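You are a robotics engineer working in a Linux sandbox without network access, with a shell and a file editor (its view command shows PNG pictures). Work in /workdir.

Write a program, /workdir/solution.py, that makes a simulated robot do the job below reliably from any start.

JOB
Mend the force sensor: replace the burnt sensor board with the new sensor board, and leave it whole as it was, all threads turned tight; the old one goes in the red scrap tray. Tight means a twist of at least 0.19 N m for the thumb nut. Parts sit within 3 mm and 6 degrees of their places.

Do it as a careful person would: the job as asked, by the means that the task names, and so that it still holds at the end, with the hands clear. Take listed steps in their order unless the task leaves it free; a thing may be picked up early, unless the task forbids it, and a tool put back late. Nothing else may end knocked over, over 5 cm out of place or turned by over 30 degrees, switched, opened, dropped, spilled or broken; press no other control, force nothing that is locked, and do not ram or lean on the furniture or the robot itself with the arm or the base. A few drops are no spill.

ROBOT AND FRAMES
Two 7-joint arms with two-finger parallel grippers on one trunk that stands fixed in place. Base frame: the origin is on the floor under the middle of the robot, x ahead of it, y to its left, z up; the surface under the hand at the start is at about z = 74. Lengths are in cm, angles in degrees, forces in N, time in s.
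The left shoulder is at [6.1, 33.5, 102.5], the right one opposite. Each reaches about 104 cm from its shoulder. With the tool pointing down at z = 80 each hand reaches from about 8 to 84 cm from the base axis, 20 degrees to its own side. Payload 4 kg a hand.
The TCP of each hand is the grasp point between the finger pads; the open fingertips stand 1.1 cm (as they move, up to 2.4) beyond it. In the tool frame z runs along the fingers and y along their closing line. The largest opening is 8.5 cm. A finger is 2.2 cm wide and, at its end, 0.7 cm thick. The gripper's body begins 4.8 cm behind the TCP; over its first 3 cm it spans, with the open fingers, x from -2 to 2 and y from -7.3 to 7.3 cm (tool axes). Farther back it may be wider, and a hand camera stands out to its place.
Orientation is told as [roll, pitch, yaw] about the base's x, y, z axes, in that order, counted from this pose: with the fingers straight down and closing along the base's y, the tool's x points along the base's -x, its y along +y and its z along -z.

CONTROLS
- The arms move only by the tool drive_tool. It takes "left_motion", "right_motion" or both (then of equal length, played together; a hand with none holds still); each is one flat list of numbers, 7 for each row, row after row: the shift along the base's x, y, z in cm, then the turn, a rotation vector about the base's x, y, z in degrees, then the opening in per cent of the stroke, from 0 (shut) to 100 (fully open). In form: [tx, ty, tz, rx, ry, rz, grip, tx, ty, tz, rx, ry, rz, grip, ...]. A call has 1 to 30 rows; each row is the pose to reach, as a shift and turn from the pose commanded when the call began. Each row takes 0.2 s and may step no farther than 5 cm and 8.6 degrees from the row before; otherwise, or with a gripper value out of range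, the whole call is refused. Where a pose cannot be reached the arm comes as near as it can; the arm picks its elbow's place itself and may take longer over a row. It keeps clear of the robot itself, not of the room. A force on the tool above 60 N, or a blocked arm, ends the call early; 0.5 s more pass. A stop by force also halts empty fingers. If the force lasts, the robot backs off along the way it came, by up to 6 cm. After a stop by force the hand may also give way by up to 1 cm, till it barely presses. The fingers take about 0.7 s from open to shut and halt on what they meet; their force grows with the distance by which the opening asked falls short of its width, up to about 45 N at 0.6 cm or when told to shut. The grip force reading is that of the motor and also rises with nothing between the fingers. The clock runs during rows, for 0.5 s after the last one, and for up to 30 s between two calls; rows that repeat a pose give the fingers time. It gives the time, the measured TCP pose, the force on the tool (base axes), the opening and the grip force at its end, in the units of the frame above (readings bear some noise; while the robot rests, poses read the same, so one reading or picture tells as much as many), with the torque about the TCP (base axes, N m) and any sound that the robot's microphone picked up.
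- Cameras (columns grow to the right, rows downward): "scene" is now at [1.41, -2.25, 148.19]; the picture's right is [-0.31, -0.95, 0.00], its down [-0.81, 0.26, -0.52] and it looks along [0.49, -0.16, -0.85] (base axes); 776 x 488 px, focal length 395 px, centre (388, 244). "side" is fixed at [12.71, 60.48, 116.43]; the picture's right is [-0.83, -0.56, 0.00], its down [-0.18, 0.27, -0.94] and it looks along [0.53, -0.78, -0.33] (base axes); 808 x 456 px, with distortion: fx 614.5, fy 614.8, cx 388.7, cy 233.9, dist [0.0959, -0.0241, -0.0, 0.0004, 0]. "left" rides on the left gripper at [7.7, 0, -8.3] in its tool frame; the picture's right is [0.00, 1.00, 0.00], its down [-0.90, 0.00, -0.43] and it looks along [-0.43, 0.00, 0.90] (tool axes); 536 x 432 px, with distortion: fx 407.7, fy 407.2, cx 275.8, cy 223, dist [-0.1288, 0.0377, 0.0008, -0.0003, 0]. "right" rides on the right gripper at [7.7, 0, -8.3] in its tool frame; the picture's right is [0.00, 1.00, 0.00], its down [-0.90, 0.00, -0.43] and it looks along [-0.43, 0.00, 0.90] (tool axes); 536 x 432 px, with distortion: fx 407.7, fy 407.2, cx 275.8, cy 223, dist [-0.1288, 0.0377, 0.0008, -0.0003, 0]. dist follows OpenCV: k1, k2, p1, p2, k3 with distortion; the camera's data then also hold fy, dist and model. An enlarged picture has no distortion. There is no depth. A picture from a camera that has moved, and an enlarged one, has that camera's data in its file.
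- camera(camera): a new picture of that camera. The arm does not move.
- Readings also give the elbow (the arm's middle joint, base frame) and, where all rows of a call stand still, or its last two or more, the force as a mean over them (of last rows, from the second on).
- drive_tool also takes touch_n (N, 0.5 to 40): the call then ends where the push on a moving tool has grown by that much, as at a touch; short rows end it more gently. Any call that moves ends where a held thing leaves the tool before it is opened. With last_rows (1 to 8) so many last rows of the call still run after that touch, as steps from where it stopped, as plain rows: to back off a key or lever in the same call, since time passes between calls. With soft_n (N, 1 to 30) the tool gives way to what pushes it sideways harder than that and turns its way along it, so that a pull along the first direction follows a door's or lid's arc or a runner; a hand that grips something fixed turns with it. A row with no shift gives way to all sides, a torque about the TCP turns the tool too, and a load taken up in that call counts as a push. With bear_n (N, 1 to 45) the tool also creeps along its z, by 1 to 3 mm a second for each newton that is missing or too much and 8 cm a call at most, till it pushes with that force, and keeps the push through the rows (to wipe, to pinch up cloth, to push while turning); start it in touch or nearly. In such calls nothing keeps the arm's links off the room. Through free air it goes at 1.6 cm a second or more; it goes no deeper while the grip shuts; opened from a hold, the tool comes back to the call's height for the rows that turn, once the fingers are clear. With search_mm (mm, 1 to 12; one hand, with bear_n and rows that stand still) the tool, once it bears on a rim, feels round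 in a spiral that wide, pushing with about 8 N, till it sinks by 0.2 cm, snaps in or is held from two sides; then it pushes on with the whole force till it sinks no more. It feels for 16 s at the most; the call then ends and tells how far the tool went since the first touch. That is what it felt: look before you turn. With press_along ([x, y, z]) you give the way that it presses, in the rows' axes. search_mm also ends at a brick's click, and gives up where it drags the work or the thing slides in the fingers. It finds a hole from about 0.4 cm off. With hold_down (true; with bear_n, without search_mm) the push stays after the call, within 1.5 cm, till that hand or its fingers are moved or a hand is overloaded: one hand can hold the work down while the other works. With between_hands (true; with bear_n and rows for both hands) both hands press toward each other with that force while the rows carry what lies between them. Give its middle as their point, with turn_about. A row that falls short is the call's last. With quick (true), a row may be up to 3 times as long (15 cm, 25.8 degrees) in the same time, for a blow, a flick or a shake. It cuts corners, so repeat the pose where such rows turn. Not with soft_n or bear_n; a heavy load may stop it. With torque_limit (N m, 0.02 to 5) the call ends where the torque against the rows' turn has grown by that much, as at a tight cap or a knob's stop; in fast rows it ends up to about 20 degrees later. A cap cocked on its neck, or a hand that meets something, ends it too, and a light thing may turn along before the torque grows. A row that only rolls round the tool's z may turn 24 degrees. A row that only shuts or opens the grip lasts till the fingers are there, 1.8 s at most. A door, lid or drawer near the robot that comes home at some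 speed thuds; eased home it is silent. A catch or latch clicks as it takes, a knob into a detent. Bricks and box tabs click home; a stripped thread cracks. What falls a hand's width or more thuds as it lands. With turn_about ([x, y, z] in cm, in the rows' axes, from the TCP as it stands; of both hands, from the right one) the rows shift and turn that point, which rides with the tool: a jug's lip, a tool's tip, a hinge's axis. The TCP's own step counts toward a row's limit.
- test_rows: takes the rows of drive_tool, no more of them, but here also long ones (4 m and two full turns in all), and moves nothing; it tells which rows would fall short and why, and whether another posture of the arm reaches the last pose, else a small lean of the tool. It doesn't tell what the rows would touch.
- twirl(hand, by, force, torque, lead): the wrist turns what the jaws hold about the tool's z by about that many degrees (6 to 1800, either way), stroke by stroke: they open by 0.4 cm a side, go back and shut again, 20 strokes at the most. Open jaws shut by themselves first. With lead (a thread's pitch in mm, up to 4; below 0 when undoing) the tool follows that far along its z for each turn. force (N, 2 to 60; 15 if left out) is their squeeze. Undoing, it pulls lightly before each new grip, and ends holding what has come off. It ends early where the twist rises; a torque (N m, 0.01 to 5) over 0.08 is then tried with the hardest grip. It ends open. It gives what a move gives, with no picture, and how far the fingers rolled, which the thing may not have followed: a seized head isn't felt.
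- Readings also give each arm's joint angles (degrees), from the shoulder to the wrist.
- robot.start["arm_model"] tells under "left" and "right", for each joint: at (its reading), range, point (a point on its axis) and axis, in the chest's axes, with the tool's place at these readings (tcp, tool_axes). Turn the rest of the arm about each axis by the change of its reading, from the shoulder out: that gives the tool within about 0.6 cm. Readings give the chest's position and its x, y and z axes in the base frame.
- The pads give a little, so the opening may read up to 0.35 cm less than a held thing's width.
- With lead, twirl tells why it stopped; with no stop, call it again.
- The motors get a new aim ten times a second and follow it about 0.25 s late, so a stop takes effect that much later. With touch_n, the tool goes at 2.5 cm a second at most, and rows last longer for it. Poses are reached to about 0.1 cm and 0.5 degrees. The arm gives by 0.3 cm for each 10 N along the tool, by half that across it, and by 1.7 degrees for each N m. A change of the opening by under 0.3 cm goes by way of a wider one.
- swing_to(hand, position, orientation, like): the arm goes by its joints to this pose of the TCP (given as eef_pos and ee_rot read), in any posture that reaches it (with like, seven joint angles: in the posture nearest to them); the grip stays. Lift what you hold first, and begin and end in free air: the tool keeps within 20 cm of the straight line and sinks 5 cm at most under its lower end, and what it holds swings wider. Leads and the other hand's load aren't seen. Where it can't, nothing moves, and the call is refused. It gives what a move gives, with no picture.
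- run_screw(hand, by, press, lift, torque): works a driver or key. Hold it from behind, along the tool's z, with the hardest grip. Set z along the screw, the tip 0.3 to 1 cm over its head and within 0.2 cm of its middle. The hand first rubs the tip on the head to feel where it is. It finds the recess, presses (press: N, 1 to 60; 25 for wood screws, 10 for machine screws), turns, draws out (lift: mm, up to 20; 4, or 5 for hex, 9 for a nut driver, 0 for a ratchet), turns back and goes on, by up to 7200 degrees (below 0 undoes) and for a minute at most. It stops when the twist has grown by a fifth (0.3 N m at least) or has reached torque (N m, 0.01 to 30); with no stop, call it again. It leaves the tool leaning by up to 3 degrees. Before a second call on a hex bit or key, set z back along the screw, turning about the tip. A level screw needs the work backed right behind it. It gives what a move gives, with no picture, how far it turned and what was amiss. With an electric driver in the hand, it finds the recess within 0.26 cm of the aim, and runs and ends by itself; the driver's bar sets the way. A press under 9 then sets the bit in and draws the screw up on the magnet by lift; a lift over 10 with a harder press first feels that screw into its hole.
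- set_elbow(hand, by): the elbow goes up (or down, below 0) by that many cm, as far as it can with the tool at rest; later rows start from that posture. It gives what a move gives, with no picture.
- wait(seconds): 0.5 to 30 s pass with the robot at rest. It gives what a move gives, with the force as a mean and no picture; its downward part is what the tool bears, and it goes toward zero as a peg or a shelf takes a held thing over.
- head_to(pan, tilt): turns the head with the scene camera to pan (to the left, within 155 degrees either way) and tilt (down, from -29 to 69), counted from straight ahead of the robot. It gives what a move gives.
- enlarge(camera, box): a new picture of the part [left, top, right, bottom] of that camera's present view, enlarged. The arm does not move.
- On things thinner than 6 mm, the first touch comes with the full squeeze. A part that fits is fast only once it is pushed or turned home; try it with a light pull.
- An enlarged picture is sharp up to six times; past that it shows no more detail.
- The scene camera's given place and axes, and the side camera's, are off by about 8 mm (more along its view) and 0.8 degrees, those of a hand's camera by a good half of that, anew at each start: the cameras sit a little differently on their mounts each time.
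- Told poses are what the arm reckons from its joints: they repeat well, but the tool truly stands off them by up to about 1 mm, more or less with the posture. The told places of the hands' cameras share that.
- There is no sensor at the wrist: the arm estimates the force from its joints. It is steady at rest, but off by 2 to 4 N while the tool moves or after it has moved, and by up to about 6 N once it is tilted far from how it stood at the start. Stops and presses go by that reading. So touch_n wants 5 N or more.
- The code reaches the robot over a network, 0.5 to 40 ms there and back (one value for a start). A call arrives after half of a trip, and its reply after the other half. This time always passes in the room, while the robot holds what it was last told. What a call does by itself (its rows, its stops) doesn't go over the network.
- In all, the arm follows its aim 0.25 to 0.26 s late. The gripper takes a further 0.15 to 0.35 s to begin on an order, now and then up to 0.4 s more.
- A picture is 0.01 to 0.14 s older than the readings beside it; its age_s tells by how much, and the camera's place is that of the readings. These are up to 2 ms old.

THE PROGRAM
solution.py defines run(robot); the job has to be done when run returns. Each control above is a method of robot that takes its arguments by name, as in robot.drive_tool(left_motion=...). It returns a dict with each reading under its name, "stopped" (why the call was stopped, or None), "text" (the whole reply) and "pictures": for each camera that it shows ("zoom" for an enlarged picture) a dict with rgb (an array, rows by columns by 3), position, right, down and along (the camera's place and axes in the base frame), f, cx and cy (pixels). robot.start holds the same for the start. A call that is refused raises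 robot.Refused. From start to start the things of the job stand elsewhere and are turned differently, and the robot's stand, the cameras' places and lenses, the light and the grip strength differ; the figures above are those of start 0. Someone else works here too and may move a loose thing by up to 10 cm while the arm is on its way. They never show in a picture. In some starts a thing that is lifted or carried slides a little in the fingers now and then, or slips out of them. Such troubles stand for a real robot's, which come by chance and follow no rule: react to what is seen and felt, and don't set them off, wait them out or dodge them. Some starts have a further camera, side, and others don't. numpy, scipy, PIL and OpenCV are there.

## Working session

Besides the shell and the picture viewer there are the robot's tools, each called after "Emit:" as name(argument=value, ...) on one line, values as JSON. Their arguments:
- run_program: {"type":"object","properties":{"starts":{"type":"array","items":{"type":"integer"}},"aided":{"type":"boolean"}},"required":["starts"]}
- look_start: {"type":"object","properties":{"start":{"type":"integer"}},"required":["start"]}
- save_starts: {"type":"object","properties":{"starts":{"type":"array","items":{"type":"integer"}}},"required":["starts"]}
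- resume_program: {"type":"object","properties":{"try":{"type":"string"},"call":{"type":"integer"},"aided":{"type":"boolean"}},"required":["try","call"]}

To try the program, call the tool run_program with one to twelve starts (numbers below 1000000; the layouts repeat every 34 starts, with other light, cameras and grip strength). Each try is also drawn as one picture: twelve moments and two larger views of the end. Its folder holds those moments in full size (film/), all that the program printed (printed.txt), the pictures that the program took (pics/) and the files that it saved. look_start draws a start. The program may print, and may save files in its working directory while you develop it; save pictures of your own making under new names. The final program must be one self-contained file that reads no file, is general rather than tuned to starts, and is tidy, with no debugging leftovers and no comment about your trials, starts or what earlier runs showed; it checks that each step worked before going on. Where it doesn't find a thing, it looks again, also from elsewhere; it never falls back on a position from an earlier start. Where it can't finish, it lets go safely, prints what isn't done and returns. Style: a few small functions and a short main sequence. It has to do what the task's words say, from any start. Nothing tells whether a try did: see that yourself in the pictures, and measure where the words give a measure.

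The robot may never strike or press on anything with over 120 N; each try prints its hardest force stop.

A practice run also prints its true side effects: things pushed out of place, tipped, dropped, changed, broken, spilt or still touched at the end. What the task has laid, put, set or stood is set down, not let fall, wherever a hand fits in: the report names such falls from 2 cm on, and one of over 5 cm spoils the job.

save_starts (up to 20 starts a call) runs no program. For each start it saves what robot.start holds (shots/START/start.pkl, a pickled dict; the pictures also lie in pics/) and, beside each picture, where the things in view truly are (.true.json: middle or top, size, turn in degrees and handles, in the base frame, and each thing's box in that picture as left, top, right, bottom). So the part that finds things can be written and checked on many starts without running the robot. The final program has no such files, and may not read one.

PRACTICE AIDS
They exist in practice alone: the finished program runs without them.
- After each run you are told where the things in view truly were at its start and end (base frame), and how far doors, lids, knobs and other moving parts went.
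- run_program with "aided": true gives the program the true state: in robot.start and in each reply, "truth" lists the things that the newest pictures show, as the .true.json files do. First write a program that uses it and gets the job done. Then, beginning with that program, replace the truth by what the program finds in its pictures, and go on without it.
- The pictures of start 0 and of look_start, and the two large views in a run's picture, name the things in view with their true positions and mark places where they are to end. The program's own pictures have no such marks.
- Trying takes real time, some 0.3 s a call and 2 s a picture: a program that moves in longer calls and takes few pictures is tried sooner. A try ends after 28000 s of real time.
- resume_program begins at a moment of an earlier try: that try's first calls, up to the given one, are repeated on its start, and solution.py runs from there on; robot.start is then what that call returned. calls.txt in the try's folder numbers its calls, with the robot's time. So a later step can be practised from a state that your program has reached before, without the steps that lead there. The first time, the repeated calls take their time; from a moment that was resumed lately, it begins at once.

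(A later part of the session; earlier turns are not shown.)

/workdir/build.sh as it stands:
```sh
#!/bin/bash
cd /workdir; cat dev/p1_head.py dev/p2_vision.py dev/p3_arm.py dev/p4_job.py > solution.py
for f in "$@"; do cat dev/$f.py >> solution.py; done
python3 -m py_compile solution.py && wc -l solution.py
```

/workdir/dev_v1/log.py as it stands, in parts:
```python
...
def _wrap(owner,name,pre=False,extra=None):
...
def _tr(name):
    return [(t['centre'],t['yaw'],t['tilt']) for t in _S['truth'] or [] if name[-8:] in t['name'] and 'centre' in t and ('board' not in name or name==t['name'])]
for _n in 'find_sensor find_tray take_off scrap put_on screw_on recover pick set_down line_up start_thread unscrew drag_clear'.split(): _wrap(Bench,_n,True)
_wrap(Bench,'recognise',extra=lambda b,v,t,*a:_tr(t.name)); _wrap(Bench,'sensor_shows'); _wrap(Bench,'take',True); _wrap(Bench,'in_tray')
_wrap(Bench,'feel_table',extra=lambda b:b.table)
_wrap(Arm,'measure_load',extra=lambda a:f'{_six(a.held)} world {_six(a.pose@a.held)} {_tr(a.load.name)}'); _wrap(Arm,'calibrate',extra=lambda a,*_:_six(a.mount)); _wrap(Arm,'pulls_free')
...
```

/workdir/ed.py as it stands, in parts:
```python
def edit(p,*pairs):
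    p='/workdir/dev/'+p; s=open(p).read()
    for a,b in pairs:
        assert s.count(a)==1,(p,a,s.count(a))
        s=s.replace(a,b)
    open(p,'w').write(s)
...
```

```bash
cd /workdir && wc dev/p4_job.py && head -c 28000 dev/p4_job.py
```

```text
  571  3116 28461 dev/p4_job.py
# ---------------------------------------------------------------- the bench

Grasp = namedtuple("Grasp", "cost hand opening")
HOPELESS = 40
STROKE = 250
TIGHT = 0.3


class Bench:
    """What is known of the table and the things on it, and the ways to handle them."""

    def __init__(self, robot):
        self.robot = robot
        self.arms = [Arm(robot, "right"), Arm(robot, "left")]
        self.arm = self.fitter = self.arms[0]
        self.table = 74.0
        self.sensor = None
        self.parts = [BURNT, SPACER, CROSS, SEAL, COVER, *NUTS]
        self.places = {}
        self.head_mount = np.eye(4)
        self.wary = False  # After a setback the part in question may lie anyhow.

    @property
    def cruise(self):
        """A height of the TCP at which a load passes over the sensor."""
        return self.table + 14.3

    def travel(self, target):
        self.arm.travel(target, self.cruise)

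    def use(self, arm):
        """Go on with that arm, with the other one out of the way."""
        if arm is not self.arm:
            self.travel(self.arm.rest)
            self.arm = arm

    def carrier(self, thing):
        """The arm that takes a thing to where it belongs."""
        return min(self.arms, key=lambda arm: arm.stretch(self.places[TRAY])) if thing is BURNT else self.fitter

    def arm_for(self, thing, place):
        return min(self.arms, key=lambda arm: self.plan_grasp(arm, thing, place).cost + 6 * (arm is not self.carrier(thing)))

    def sensor_bulk(self):
        """The sensor's solids, with the bare lengths of the studs."""
        studs = [Solid("silver", 0, 0, 0.45, z - 1, z, x) for x in STUDS for z in np.arange(STUD_TOP, level_of(self.parts), -1)]
        return studs + sensor_solids(self.parts)

    # ------------------------------------------------------------ finding things

    def overview(self):
        view = View(self.robot.camera(camera="scene")["pictures"]["scene"], self.head_mount)
        view.keep_to_table()
        return view

    def hide_sensor(self, view):
        for solid in self.sensor_bulk():
            view.hide(moved(self.sensor, hull_points(solid)))
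        return view

    def find_sensor(self):
        solids = sensor_solids(self.parts)
        marks = [*solids[:2], solids[3], solids[-1]]
        for arm in self.arms:
            arm.travel(arm.rest, self.cruise)
        for pan, tilt in ((0, 54), (25, 48), (-25, 48)):
            self.robot.head_to(pan=pan, tilt=tilt)
            overview = self.overview()
            rough = candidates(overview, marks, self.table, least=0.2)
            if rough:
                break
        else:
            raise Setback("the sensor is nowhere to be seen")
        self.sensor = rough[0]
        self.arm = self.fitter = min(self.arms, key=lambda arm: arm.stretch(self.sensor))
        self.feel_table()
        self.arm.opening = 8.5
        self.travel(at_height(self.arm.handy(self.sensor), self.cruise + 5))
        view = self.arm.look()
        closer = candidates(view, marks, self.table, least=0.2)
        if not closer:
            raise Setback("the hand's camera does not show the sensor")
        self.sensor = self.arm.calibrate(solids, marks, fit([view], solids, self.arm.handy(closer[0]))[0], self.cruise)
        seen, true = (moved(inv(overview.told @ self.head_mount), moved(p, (0, 0, 7))) for p in (rough[0], self.sensor))
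        aim = np.eye(4)
        aim[:3, :3] = Rotation.from_rotvec(np.cross(seen, true) / norm(seen) / norm(true)).as_matrix()
        self.head_mount = self.head_mount @ aim

    def find_tray(self):
        self.travel(self.arm.rest)
        found = candidates(self.hide_sensor(self.overview()), TRAY.solids, self.table)
        if not found:
            raise Setback("the scrap tray is nowhere to be seen")
        self.places[TRAY] = found[0]

    def feel_table(self):
        spot = self.free_spot(next(iter(NUTS)), [self.arm], self.sensor) @ pose(z=fingertip(3))
        self.arm.opening = 3
        self.travel(pose(z=2) @ spot)
        if not self.arm.feel(pose(z=-2) @ spot):
            raise Setback("the table is not where it should be")
        self.table = self.arm.pose[2, 3] - fingertip(3)

    def free_spot(self, thing, arms, near):
        """A bare place on the table that these arms reach, beside or in front of `near`."""
        bare = cv2.medianBlur((self.overview().from_above("table", self.table) > 0.5).astype(np.uint8), 3)
        room = cv2.distanceTransform(bare, cv2.DIST_L2, 5) * CELL
        good = (norm(MAP - self.sensor[:2, 3], axis=2) > 15) & (MAP[..., 0] > 34) & (MAP[..., 0] < near[0, 3] + 1)
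        for arm in arms:
            good &= np.abs(norm(MAP - arm.shoulder[:2], axis=2) - 52) < 16
        for other, place in self.places.items():
            if other is not thing:
                room = np.minimum(room, norm(MAP - place[:2, 3], axis=2) - other.width / 2)
        lack = np.maximum((6 if thing in NUTS else 8.5) - room, 0)
        cost = np.where(good & (lack < 2), norm(MAP - near[:2, 3], axis=2) + 20 * lack, np.inf)
        if not np.isfinite(cost.min()):
            raise Setback("there is no free place on the table")
        return arms[0].handy(pose(*MAP.reshape(-1, 2)[cost.argmin()], self.table, yaw_of(self.sensor)))

    def recognise(self, view, thing, near, rise=0.0):
        """The pose of a thing that lies level on the table in a picture of the hand's camera, or None."""
        face = thing.solids[-1]
        self.hide_sensor(view)
        for other, place in self.places.items():
            if other is not thing and other in NUTS:
                view.hide(moved(place, hull_points(KNURL)))
        for guess in candidates(view, [face], self.table + rise, near, least=0.15 if thing in (TRAY, BURNT) else 0.3):
            place, share = fit([view], thing.solids, guess)
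            if share > 0.5 and colour_share(view, face, place) > 0.6:
                return pose(*place[:3, 3], yaw_of(guess)) if thing in NUTS else place
        return None

    def guesses(self, thing):
        """Places to look for a thing: where it was, where the head sees its like, and all round the sensor."""
        last = self.places.get(thing)
        if last is not None:
            yield at_height(upright(last), self.table)
        self.travel(self.arm.rest)
        view = self.hide_sensor(self.overview())
        for other, place in self.places.items():
            if other is not thing and other.solids[-1].colour == thing.solids[-1].colour:
                view.hide(moved(place, hull_points(other.solids[-1])))
        for guess in candidates(view, thing.solids[-1:], self.table, last, least=0.15):
            if guess[0, 3] < self.sensor[0, 3] + 16:
                yield guess
        for x, y in ((3, 0), (4, -18), (4, 18), (-14, 12), (-14, -12)):
            yield pose(x, y) @ self.sensor

    def find(self, thing):
        """Look a loose thing up from close by, with an arm that reaches it."""
        for guess in self.guesses(thing):
            self.use(self.arm_for(thing, guess))
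            self.arm.opening = 8.5
            self.travel(at_height(upright(self.plan_grasp(self.arm, thing, guess).hand), self.cruise))
            place = self.recognise(self.arm.look(), thing, guess)
            if place is not None:
                if not self.arm.calibrated:
                    place = self.arm.calibrate(thing.solids, thing.solids[-1:], place, self.cruise)
                self.places[thing] = place
                return place
        raise Setback(f"the {thing.name} is nowhere to be seen")

    def make_out(self, views, thing, near):
        """How a thing lies in these pictures: the pose that it would have right way up, and by how many
        quarter turns it is tipped over from that; or None."""
        body, gains = thing.solids[-1], []
        for view in views:
            view.keep_to_table()
            for other, place in self.places.items():
                if other is not thing and (other, thing) != (TRAY, BURNT):
                    view.hide(moved(place, hull_points(other.solids[-1])))
            gains.append(likeness(view, body.colour, self.sensor_bulk(), self.sensor))
        bounds = [*(near[:2, 3:] + (-11, 11)), (self.table, self.table + 12), (-100, 100), (-100, 100)]
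        middle = search_pose(views, gains, body, bounds + [(0, 0) if thing in NUTS else (-90, 90)])
        if middle is None:
            return None
        down = pose(z=-(body.bottom + body.top) / 2)
        if thing in NUTS and tilt_of(middle) > 45:
            collars = [moved(middle, outline(0, 0, 0.5, z)[0]) for z in (-0.95, 0.95)]
            below, above = (sum(sample(gain, view.project(c)).sum() for view, gain in zip(views, gains)) for c in collars)
            x, y = middle[:2, 2] * np.sign(above - below)
            return pose(*middle[:3, 3], np.degrees(np.arctan2(y, x))) @ down, 1
        if thing in NUTS:
            place = fit(views, [body], upright(middle) @ down, (0.3, 0.3, 0.3, 0, 0, 0), reaches=(5, 3, 2, 2))[0]
            return place, 2 * (place[2, 3] < self.table - 0.2)
        if tilt_of(middle) > 45:
            return middle @ down, 0
        place = fit(views, [body], middle @ down, (0.3, 0.3, 0.3, 3, 3, 3), reaches=(7, 5, 3, 2, 2))[0]
        blank = len(thing.solids) > 1 and fit(views, thing.solids[:1], place, (0.05,) * 3 + (0,) * 3, reaches=(3, 2))[1] < 0.4
        return place, 2 * blank

    def find_fallen(self, thing):
        for guess in self.guesses(thing):
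            self.use(self.arm if self.arm.calibrated and self.arm.stretch(guess) < 0 else
                     min(self.arms, key=lambda arm: arm.stretch(guess) + 15 * (not arm.calibrated)))
            views = self.arm.survey(pose(*guess[:3, 3], yaw_of(self.sensor)), self.cruise + 3)
            found = self.make_out(views, thing, guess)
            if found:
                self.places[thing] = found[0]
                return found
        raise Setback(f"the {thing.name} is nowhere to be seen")

    def sensor_shows(self, parts):
        """Look whether the last of these parts sits in its place on the others, and whether the sensor has moved."""
        part = parts[-1]
        seat = pose(NUTS.get(part, 0), 0, level_of(parts[:-1]))
        self.use(self.fitter)
        self.travel(at_height(self.sensor @ seat, self.cruise) @ pose(1))
        view = self.arm.look()
        there = colour_share(view, part.solids[-1], self.sensor @ seat) > 0.5
        sensor, share = fit([view], sensor_solids(parts if there else parts[:-1]), self.sensor)
        if share > 0.75:
            self.sensor = sensor
        place, share = fit([view], part.solids, self.sensor @ seat, (0.3, 0.3, 0, 3, 0, 0), reaches=(7, 5, 3, 2, 2))
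        return there and share > 0.5 and apart(place, self.sensor @ seat) < 0.25

    def in_tray(self, thing):
        """Look whether a thing lies on the tray's floor."""
        self.use(self.carrier(thing))
        self.travel(at_height(self.arm.handy(self.places[TRAY]), self.cruise))
        view = self.arm.look()
        tray, place = self.recognise(view, TRAY, self.places[TRAY]), self.recognise(view, thing, self.places[TRAY], TRAY_FLOOR)
        if tray is None or place is None:
            return False
        self.places[TRAY], self.places[thing] = tray, place
        return bool(np.all(np.abs(moved(inv(tray) @ place, hull_points(thing.solids[-1]))[:, :2]) < (8.3, 5.5)))

    # ------------------------------------------------------------ picking up and setting down

    def plan_grasp(self, arm, thing, place, turns=None):
        """The plainest grasp that is within reach and clear of the other things; `turns` gives a cost for each turn."""
        obstacles = np.vstack([moved(self.sensor, hull_points(solid)) for solid in self.sensor_bulk()]
                              + [moved(at, hull_points(other.solids[-1])) for other, at in self.places.items()
                                 if other is not thing])
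        turns = turns or dict.fromkeys(range(0, 360, 30 if thing in NUTS else 180), 0)
        shifts = np.array([0, -1, 1]) * (0.4 if thing in NUTS else 1.2)
        best = Grasp(np.inf, None, None)
        for roll, pitch, gap, shift in product((0, -3, 3), (0, -8, 8, -16, 16), (0.6, 0.35), shifts):
            for turn, cost in turns.items():
                grasp = square_grasp(thing, place @ pose(yaw=turn) @ pose(shift), pitch, roll)
                hand, opening, wrist = grasp.hand, thing.width + 2 * gap, arm.wrist_angle(grasp.hand)
                cost += (3 * abs(shift) + 0.3 * abs(pitch) + 2 * abs(roll) + 0.6 - gap
                         + abs(wrist - arm.wrist) / 600 + abs(wrist) / 400 + max(abs(wrist) - 135, 0)
                         + 20 * max(arm.stretch(pose(z=3) @ hand), 0)
                         + HOPELESS * (clearance(hand, opening, obstacles) < 0.2))
                if cost < best.cost:
                    best = Grasp(cost, hand, opening)
            if best.cost < 1:
                break
        return best

    def pick(self, thing):
        """Find a thing that lies on the table and lift it; tells whether that worked."""
        place = self.find(thing)
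        if self.arm_for(thing, place) is not self.arm:
            place = self.find(thing)
        arm = self.arm
        grasp = self.plan_grasp(arm, thing, place)
        for _ in range(3):
            if grasp.cost > HOPELESS:
                break
            arm.opening = grasp.opening
            self.travel(pose(z=3) @ grasp.hand)
            place = self.recognise(arm.look(), thing, place)
            if place is None:
                place = self.find(thing)
            self.places[thing], before, grasp = place, grasp, self.plan_grasp(self.arm, thing, place)
            if arm is self.arm and norm(before.hand - grasp.hand) < 0.6:
                break
            arm = self.arm
        return self.take(thing, place, grasp)

    def take(self, thing, place, grasp):
        """Grip a thing and draw it straight up; tells whether the fingers got round it."""
        arm, on_studs = self.arm, apart(place, self.sensor) < 9 and place[2, 3] > self.table + 2
        if grasp.cost > HOPELESS:
            return False
        arm.opening = grasp.opening
        self.travel(grasp.hand @ pose(z=2))
        if arm.feel(grasp.hand, step=0.3, force=8) > 0.25:
            return False
        arm.grip(thing, place)
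        if thing in NUTS and on_studs and not arm.pulls_free():
            arm.release()
            self.fitted(thing)
            raise Setback(f"the {thing.name} is on its thread")
        if thing in self.parts:
            self.parts.remove(thing)
        lowest = moved(place, hull_points(thing.solids[-1]))[:, 2].min()
        rise = max(self.table + STUD_TOP + 0.8 - lowest, 1) if on_studs else 3
        if arm.feel(pose(z=rise) @ arm.aim, step=0.5, force=20) > 0.5:
            raise Setback(f"the {thing.name} is stuck")
        return True

    def set_down(self, place):
        """Lower the load until it lies at that place, and let go."""
        arm = self.arm
        hand = arm.reachable(arm.handy(place) @ pose(yaw=yaw_of(arm.held)) @ inv(arm.held))
        self.travel(pose(z=3.5) @ hand)
        if arm.feel(arm.reachable(pose(z=0.8) @ hand), step=0.5, force=8) > 0.6 or arm.feel(pose(z=-0.4) @ hand) > 1.4:
            raise Setback(f"something lies where the {arm.load.name} was to go")
        self.places[arm.load] = at_height(upright(arm.pose @ arm.held), place[2, 3])
        arm.release()
        arm.go(arm.reachable(pose(z=3.5) @ arm.aim))

    def park(self):
        """Put the load on a free place of the table, on the way to where it belongs."""
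        thing = self.arm.load
        near = pose(self.sensor[0, 3], (self.sensor + self.places[TRAY])[1, 3] / 2) if thing is BURNT else self.sensor
        self.set_down(self.free_spot(thing, [self.arm, self.carrier(thing)], near))

    def fetch(self, thing):
        """End with the thing held square on by its carrier, by way of the table if need be."""
        for _ in range(6):
            if self.wary:
                self.set_right(thing)
            if not self.pick(thing):
                self.drag_clear(thing)
            elif self.arm is self.carrier(thing) and tilt_of(self.arm.held) < 2 and abs(self.arm.held[0, 3]) < 0.3:
                return
            else:
                self.park()
        raise Setback(f"no good hold on the {thing.name}")

    def line_up(self, place):
        """Hold the load at that pose over the studs, as the hand's camera shows it."""
        arm = self.arm
        self.travel(place @ pose(z=0.5 - arm.held[2, 3]))
        if not arm.measure_load() or tilt_of(arm.held) > 8 or arm.stretch(place @ inv(arm.held)) > 0.4:
            raise Setback(f"the {arm.load.name} has shifted in the fingers")
        arm.go(place @ inv(arm.held), step=0.3)

    # ------------------------------------------------------------ making good a mishap

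    def recover(self):
        """After a setback: end with an empty hand that is clear of the things."""
        reply = self.robot.wait(seconds=1)
        for arm in sorted(self.arms, key=lambda arm: bool(arm.load)):
            arm.read(reply)
            if arm.load:
                place = self.places[arm.load] = arm.pose @ arm.held
                if arm.width < arm.load.width - 0.6:
                    arm.load = None
                elif place[2, 3] < self.table + STUD_TOP - 0.7 and apart(place, self.sensor) < 8:
                    arm.release()
            elif 1 < arm.width and arm.opening < arm.width - 0.2:
                arm.release()
            if tilt_of(arm.pose) > 80 and not arm.load:
                arm.go(arm.pose @ pose(z=8), arm.rest)
            elif arm.pose[2, 3] < self.cruise - 0.5:
                arm.go(arm.reachable(at_height(arm.pose, self.cruise)), step=2)
            if arm.load:
                self.use(arm)
                self.park()

    def set_right(self, thing):
        """Bring a thing that may have fallen to lie level on the table, right way up."""
        for _ in range(8):
            place, tipped = self.find_fallen(thing)
            tilt, lowest = tilt_of(place), moved(place, hull_points(thing.solids[-1]))[:, 2].min() - self.table
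            if tilt < 5 and place[2, 3] < self.table + 0.55 and not tipped:
                self.wary = False
                return
            leaning = tilt > 45 or tilt > 5 and lowest < 1.5
            turns = {0: 0, 180: 15} if tipped == 1 else None
            if leaning or not self.take(thing, place, self.plan_grasp(self.arm, thing, place, turns)):
                self.drag_clear(thing)
            elif tipped and thing in NUTS:
                self.tip_over()
            elif tipped and tilt_of(self.arm.held) < 4:
                self.turn_over()
            else:
                self.park()
        raise Setback(f"the {thing.name} does not come to lie right")

    def drag_clear(self, thing):
        """Put the fingertips on a thing that they cannot get round, and draw it into the open."""
        arm, place = self.arm, self.places[thing]
        x, y, _ = moved(inv(self.sensor), place[:3, 3])
        way = self.sensor[:2, :2] @ (x - np.clip(x, -4, 4), y)
        if norm(way) > 9.5:
            way = place[:2, 2] if tilt_of(place) > 5 else (self.free_spot(thing, [arm], pose(-6) @ place) - place)[:2, 3]
        shift, arm.opening = pose(*4 * way / norm(way)), thing.width - 1.8
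        tip = pose(*moved(place, (0, 0, thing.height))[:2], self.table + 0.5, np.degrees(np.arctan2(way[1], way[0])), 12)
        hand = arm.reachable(arm.handy(tip) @ pose(z=fingertip(arm.opening)))
        self.travel(at_height(hand, self.cruise))
        arm.feel(hand, step=0.5)
        arm.go(arm.reachable(shift @ arm.aim), step=0.3, bear_n=5)
        arm.go(arm.reachable(at_height(arm.aim, self.cruise)))
        self.places[thing] = shift @ place
        self.wary |= thing in NUTS

    def open_spot(self, thing):
        """A free place with room for a hand that lies on its side."""
        return self.free_spot(thing, self.arms, pose(min(46, self.sensor[0, 3] - 14)))

    def tip_over(self):
        """Set the held nut down with the hand leaning so far that it comes to lie a quarter turn on."""
        arm, spot = self.arm, self.open_spot(self.arm.load)
        arm.held = pose(*moved(arm.held, (0, 0, 1.1)), 0, -68) @ pose(z=-1.3)
        self.set_down(pose(*spot[:3, 3], yaw_of(arm.rest)))

    def turn_over(self):
        """Pass the held plate to the other hand, face to face, which lays it down the other way up."""
        giver, taker, thing = self.arm, self.arms[self.arm is self.arms[0]], self.arm.load
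        spot = self.open_spot(thing)
        self.travel(pose(*spot[:2, 3], self.cruise, yaw_of(giver.rest), 90))
        x, _, z = moved(giver.held, (0, 0, thing.height / 2))
        place = giver.pose @ pose(x, 0, z, 180, 180) @ pose(z=-thing.height / 2)
        _, hand, taker.opening = square_grasp(thing, place @ pose(np.copysign(2.45, x) - x))
        taker.travel(hand @ pose(z=8), self.cruise)
        if taker.feel(hand, step=0.5, force=8) > 0.3:
            raise Setback("the hands did not meet")
        taker.grip(thing, place)
        giver.release()
        giver.go(giver.aim @ pose(z=8))
        self.use(taker)
        self.set_down(spot)

    # ------------------------------------------------------------ the steps of the job

    def fitted(self, part):
        self.parts.append(part)
        del self.places[part]

    def reach_nut(self, nut, wrist):
        """Bring the fingers round a nut on its stud, with their tips above the tool plate's boss; gives that pose."""
        arm = self.fitter
        self.use(arm)
        hand = arm.with_wrist(self.sensor @ pose(NUTS[nut], 0, level_of(self.parts) + 1.05 + fingertip(nut.width)), wrist)
        arm.opening = 3.5
        self.travel(pose(z=2.5) @ hand)
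        if arm.feel(hand, step=0.4, force=8) > 0.3:
            raise Setback(f"the fingers met something on the way to the {nut.name}")
        return hand

    def unscrew(self, nut):
        arm, hand = self.fitter, self.reach_nut(nut, -STROKE / 2)
        for _ in range(2 * THREAD_DEGREES // STROKE):
            arm.stroke(hand, STROKE + 10, 0)
            if arm.pulls_free():
                arm.load, arm.held = nut, pose(z=self.table + STUD_TOP - 0.1 - hand[2, 3])
                self.parts.remove(nut)
                return
        raise Setback(f"the {nut.name} does not come off")

    def take_off(self, part):
        """Take the uppermost part off the sensor and lay it on the table."""
        if part not in self.parts:
            return self.set_right(part)
        if part in NUTS:
            self.sensor_shows([other for other in self.parts if other is not part] + [part])
            self.unscrew(part)
        else:
            if not self.sensor_shows(self.parts):
                raise Setback(f"the {part.name} is not the uppermost part")
            seat = self.sensor @ pose(z=level_of(self.parts[:-1]))
            if not self.take(part, seat, square_grasp(part, seat)):
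                raise Setback(f"the fingers met something on the way to the {part.name}")
        self.park()

    def scrap(self, thing):
        """Lay a thing in the scrap tray."""
        self.find_tray()
        if apart(self.places[thing], self.places[TRAY]) < 15 and self.in_tray(thing):
            return
        self.fetch(thing)
        self.travel(at_height(self.arm.handy(self.places[TRAY]), self.cruise - 4))
        view = self.arm.look()
        view.hide(moved(self.arm.pose @ self.arm.held, hull_points(thing.solids[-1]._replace(r=3.2))))
        tray = self.recognise(view, TRAY, self.places[TRAY])
        if tray is None:
            raise Setback("the scrap tray is no longer where it was")
        self.places[TRAY] = tray
        self.set_down(tray @ pose(z=TRAY_FLOOR))
        if not self.in_tray(thing):
            raise Setback(f"the {thing.name} is not seen in the tray")

    def put_on(self, part):
        """Slide a plate down the studs onto the stack."""
        if not (self.wary and self.sensor_shows(self.parts + [part])):
            self.fetch(part)
            arm, seat = self.arm, self.sensor @ pose(z=level_of(self.parts))
            for x, y in ((0, 0), (0, 0), (0.15, 0), (-0.15, 0), (0, 0.15), (0, -0.15)):
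                self.line_up(self.sensor @ pose(x, y, STUD_TOP + 0.4))
                if arm.feel(self.sensor @ pose(x, y, STUD_TOP - 1.2) @ inv(arm.held), force=7) < 0.55:
                    break
            else:
                raise Setback(f"the {part.name} does not go onto the studs")
            arm.feel(pose(z=0.6) @ seat @ inv(arm.held), step=0.4, force=10)
            arm.feel(pose(z=-0.35) @ seat @ inv(arm.held))
            self.places[part] = seat
            arm.release()
            if not self.sensor_shows(self.parts + [part]):
                raise Setback(f"the {part.name} does not sit in its place")
        self.fitted(part)

    def start_thread(self, nut):
        """Set the held nut on its stud and turn it until it holds against a pull."""
        arm = self.arm
        for x, y in ((0, 0), (0, 0), (0.12, 0), (-0.12, 0)):
            tip = arm.with_wrist(self.sensor @ pose(NUTS[nut], 0, STUD_TOP), STROKE / 2) @ pose(x, y)
            self.line_up(tip @ pose(z=0.4))
            arm.feel(tip @ pose(z=-0.5) @ inv(arm.held), step=0.1, force=5)
            axis = at_height(tip, (arm.pose @ arm.held)[2, 3])
            arm.drive([(axis @ pose(yaw=-STROKE * k / 30) @ inv(arm.held), 0) for k in range(30)], bear_n=5)
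            if not arm.pulls_free():
                arm.release()
                return self.fitted(nut)
        raise Setback(f"the {nut.name} does not catch its thread")

    def screw_on(self, nut):
        arm = self.fitter
        if nut in self.parts:
            self.reach_nut(nut, 60)
        else:
            self.fetch(nut)
            self.start_thread(nut)
            hand = self.reach_nut(nut, arm.wrist_angle(arm.pose))
            for _ in range(THREAD_DEGREES // STROKE - 1):
                arm.stroke(hand, 10 - STROKE, 2.1)
            arm.set_opening(3.5)
            arm.roll(60 - arm.wrist)
        for _ in range(8):
            reply = arm.read(self.robot.twirl(hand=arm.side, by=720, lead=10 * PITCH, torque=TIGHT))
            arm.opening = arm.width
            if "torque" in (reply["stopped"] or "") and abs(reply["fingers rolled"]) < 15:
                break
        else:
            raise Setback(f"the {nut.name} does not get tight")
        if not self.sensor_shows(self.parts):
            raise Setback(f"the {nut.name} does not sit on the tool plate")


def square_grasp(thing, place, pitch=0.0, roll=0.0):
    """The grasp across a thing's width, with the fingertips a little above its underside."""
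    tip = (0.6 if thing in NUTS else 0.22) + 0.02 * abs(pitch) + 0.05 * abs(roll)
    return Grasp(0, place @ pose(0, 0, tip, 0, pitch, roll) @ pose(z=fingertip(thing.width)), thing.width + 1.2)


# ---------------------------------------------------------------- the job

def attempt(bench, step, *args, tries=10):
    """Do a step, beginning anew after a setback; tells whether it worked in the end."""
    for count in range(tries):
        try:
            bench.wary = count > 0
            if bench.wary:
                bench.recover()
            step(*args)
            return True
        except (Setback, bench.robot.Refused) as setback:
            print("Setback:", setback)
    return False


def run(robot):
    bench = Bench(robot)
    steps = [("find the sensor", bench.find_sensor), ("find the scrap tray", bench.find_tray)]
    steps += [(f"take off the {part.name}", bench.take_off, part) for part in (*NUTS, COVER, SEAL, CROSS, SPACER, BURNT)]
    steps += [(f"lay the {BURNT.name} in the scrap tray", bench.scrap, BURNT)]
    steps += [(f"put on the {part.name}", bench.put_on, part) for part in (BO
```

```bash
cd /workdir && tail -n 20 dev/p4_job.py; cat ed.py; cat dev/tools.py; ls runs | tail -30; nproc; free -g
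```

```text
        except (Setback, bench.robot.Refused) as setback:
            print("Setback:", setback)
    return False


def run(robot):
    bench = Bench(robot)
    steps = [("find the sensor", bench.find_sensor), ("find the scrap tray", bench.find_tray)]
    steps += [(f"take off the {part.name}", bench.take_off, part) for part in (*NUTS, COVER, SEAL, CROSS, SPACER, BURNT)]
    steps += [(f"lay the {BURNT.name} in the scrap tray", bench.scrap, BURNT)]
    steps += [(f"put on the {part.name}", bench.put_on, part) for part in (BOARD, SPACER, CROSS, SEAL, COVER)]
    steps += [(f"screw the {nut.name} tight", bench.screw_on, nut) for nut in NUTS]
    for done, (_, *step) in enumerate(steps):
        if not attempt(bench, *step):
            attempt(bench, bench.recover, tries=2)
            print("Not done:", "; ".join(name for name, *_ in steps[done:]))
            break
    else:
        print("The force sensor is mended.")
    attempt(bench, bench.travel, bench.arm.rest, tries=2)
def edit(p,*pairs):
    p='/workdir/dev/'+p; s=open(p).read()
    for a,b in pairs:
        assert s.count(a)==1,(p,a,s.count(a))
        s=s.replace(a,b)
    open(p,'w').write(s)
def swap(p,start,end,new):
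    p='/workdir/dev/'+p; s=open(p).read(); i=s.index(start); j=s.index(end,i+1) if end else len(s)
    open(p,'w').write(s[:i]+new+s[j:])
import json,glob,sys,time,pickle
from PIL import Image
exec(open('/workdir/dev/p1_head.py').read()); exec(open('/workdir/dev/p2_vision.py').read())
np.set_printoptions(precision=3,suppress=True,linewidth=170)
def load(f):
    p=json.load(open(f.replace('.png','.json'))); p={k:(np.array(v) if isinstance(v,list) else v) for k,v in p.items()}
    p['rgb']=np.array(Image.open(f).convert('RGB')); return p
CAM=np.eye(4); CAM[:3]=np.transpose([[0,1,0],[.9026,0,.4305],[.4305,0,-.9026],[-7.73,0,8.42]])
def hview(f,w=8.5,mount=np.eye(4)):
    v=View(load(f),mount); v.hand=v.told@np.linalg.inv(CAM)
    t=fingertip(w)
    for sg in(1,-1):
        v.hide(moved(v.hand,[(x,sg*(w/2+y),z-t) for x in(-1.3,1.3) for y in(-.2,1.7) for z in(-.2,4)]))
        v.hide(moved(v.hand,[(x,sg*(w/2+y),z-t) for x in(-2,2) for y in(0,5) for z in(3.6,6)]))
    return v
def draw(v,solids,place,sc=2):
    im=cv2.resize(np.clip(v.rgb,0,255).astype(np.uint8),None,fx=sc,fy=sc,interpolation=cv2.INTER_CUBIC)
    m=cv2.resize(v.clear,None,fx=sc,fy=sc)==0; im[m]=im[m]*0.7+np.array([50,0,50])
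    for u in v.project(moved(place,visible_edges(v,solids,place)[0])):
        cv2.circle(im,tuple(np.round(((u+.5)*sc-.5)*16).astype(int)),16,(255,0,255),-1,cv2.LINE_AA,4)
    return im
def grid(ims,cols,out='/workdir/v/a.png'):
    h=max(i.shape[0] for i in ims); w=max(i.shape[1] for i in ims)
    M=np.zeros((h*((len(ims)+cols-1)//cols),w*cols,3),np.uint8)
    for k,i in enumerate(ims): M[k//cols*h:k//cols*h+i.shape[0],k%cols*w:k%cols*w+i.shape[1]]=i
    Image.fromarray(M).save(out)
def six(M): return np.r_[M[:3,3],Rotation.from_matrix(M[:3,:3]).as_euler('xyz',degrees=True)[::-1]]
def truth(s,name):
    for f in glob.glob(f'/workdir/shots/{s%34}/pics/*.true.json'):
        for t in json.load(open(f))['things']:
            if t['name']==name and 'centre' in t: return pose(*t['centre'][:2],t['foot_top_z'][0],t['yaw'])
FULL=[BURNT,SPACER,CROSS,SEAL,COVER,*NUTS]; NUT=list(NUTS)[0]
import re
def shot(run,call):
    """View of the last picture at or before that call, with mount and finger width from the log."""
    files=sorted((f for f in glob.glob(f'/workdir/runs/{run}/pics/*.png') if '/000_' not in f),key=lambda f:int(f.split('/')[-1].split('_')[0]))
    k=-1; mounts={'left':np.eye(4),'right':np.eye(4)}; w={'l':8.5,'r':8.5}
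    for l in open(f'/workdir/runs/{run}/log.txt'):
        m=re.search(r'calibrate (\w+).*\[([^\[]*)\] *$',l)
        if m: mounts[m[1]]=pose(*map(float,m[2].split()))
    for l in open(f'/workdir/runs/{run}/log.txt'):
        m=re.match(r' *[\d.]+ #(\d+)',l)
        if m and int(m[1])>call: break
        m=re.search(r'(?:drive|twirl) ([lr]) .* w ([\d.]+)',l)
        if m: w[m[1]]=float(m[2])
        if ' camera {' in l or ' enlarge {' in l: k+=1; ww=dict(w)
    f=files[k]; side=f.split('_')[-1][:-4]
    v=View(load(f),np.eye(4)) if side=='scene' else hview(f,ww[side[0]],mounts[side]); v.file=f; v.raw=load(f)['rgb']
    return v
def crop(v,P,half=70,sc=3,gamma=0.6):
    u=v.project(np.array(P,float)); im=cv2.getRectSubPix(v.raw,(2*half,2*half),tuple(map(float,np.round(u)+.5)))
    return cv2.resize((255*(im/255)**gamma).astype(np.uint8),None,fx=sc,fy=sc,interpolation=cv2.INTER_CUBIC)
exec(open('/workdir/dev/p3_arm.py').read()); exec(open('/workdir/dev/p4_job.py').read())
def bench(sensor,parts,places=None,table=74.):
    b=Bench.__new__(Bench); b.sensor=sensor; b.parts=parts; b.places=places or {}; b.table=table; return b
_de=differential_evolution; LAST={}
def differential_evolution(f,b,**k):
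    r=_de(f,b,**k); g=f.__closure__[0].cell_contents; x=r.x[:,None]
    LAST.update(x=r.x,total=g(x)[0][0],area=g(x)[1][0],wider=g(x,.6)[0][0],nit=r.nit,gather=g); return r
def last(): return f"DE {LAST['x'].round(1)} t/a {LAST['total']/LAST['area']:.2f} w/a {LAST['wider']/LAST['area']:.2f} a {LAST['area']:.0f} it {LAST['nit']}"
006_start0
007_start0
008_start1
008_start14
008_start19
008_start23
008_start3
008_start7
009_start0
009_start4
010_start0
010_start4
011_start0
011_start1
011_start14
011_start19
012_start0
012_start19
013_start19
014_start19
015_start0
015_start1
015_start14
015_start19
015_start2
015_start23
015_start3
015_start5
016_start0
017_start0
2
               total        used        free      shared  buff/cache   available
Mem:               3           0           3           0           0           3
Swap:              0           0           0
```

```bash
cd /workdir && python3 - <<'E'
from ed import *
edit('log.py',("start_thread unscrew drag_clear'.split()","start_thread unscrew drag_clear set_right find_fallen tip_over turn_over park fetch'.split()"),
("_wrap(Bench,'feel_table'","_wrap(Bench,'make_out',extra=lambda b,v,t,*a:_tr(t.name)); _wrap(Bench,'feel_table'"))
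E
./build.sh log
```

```text
1190 solution.py
```

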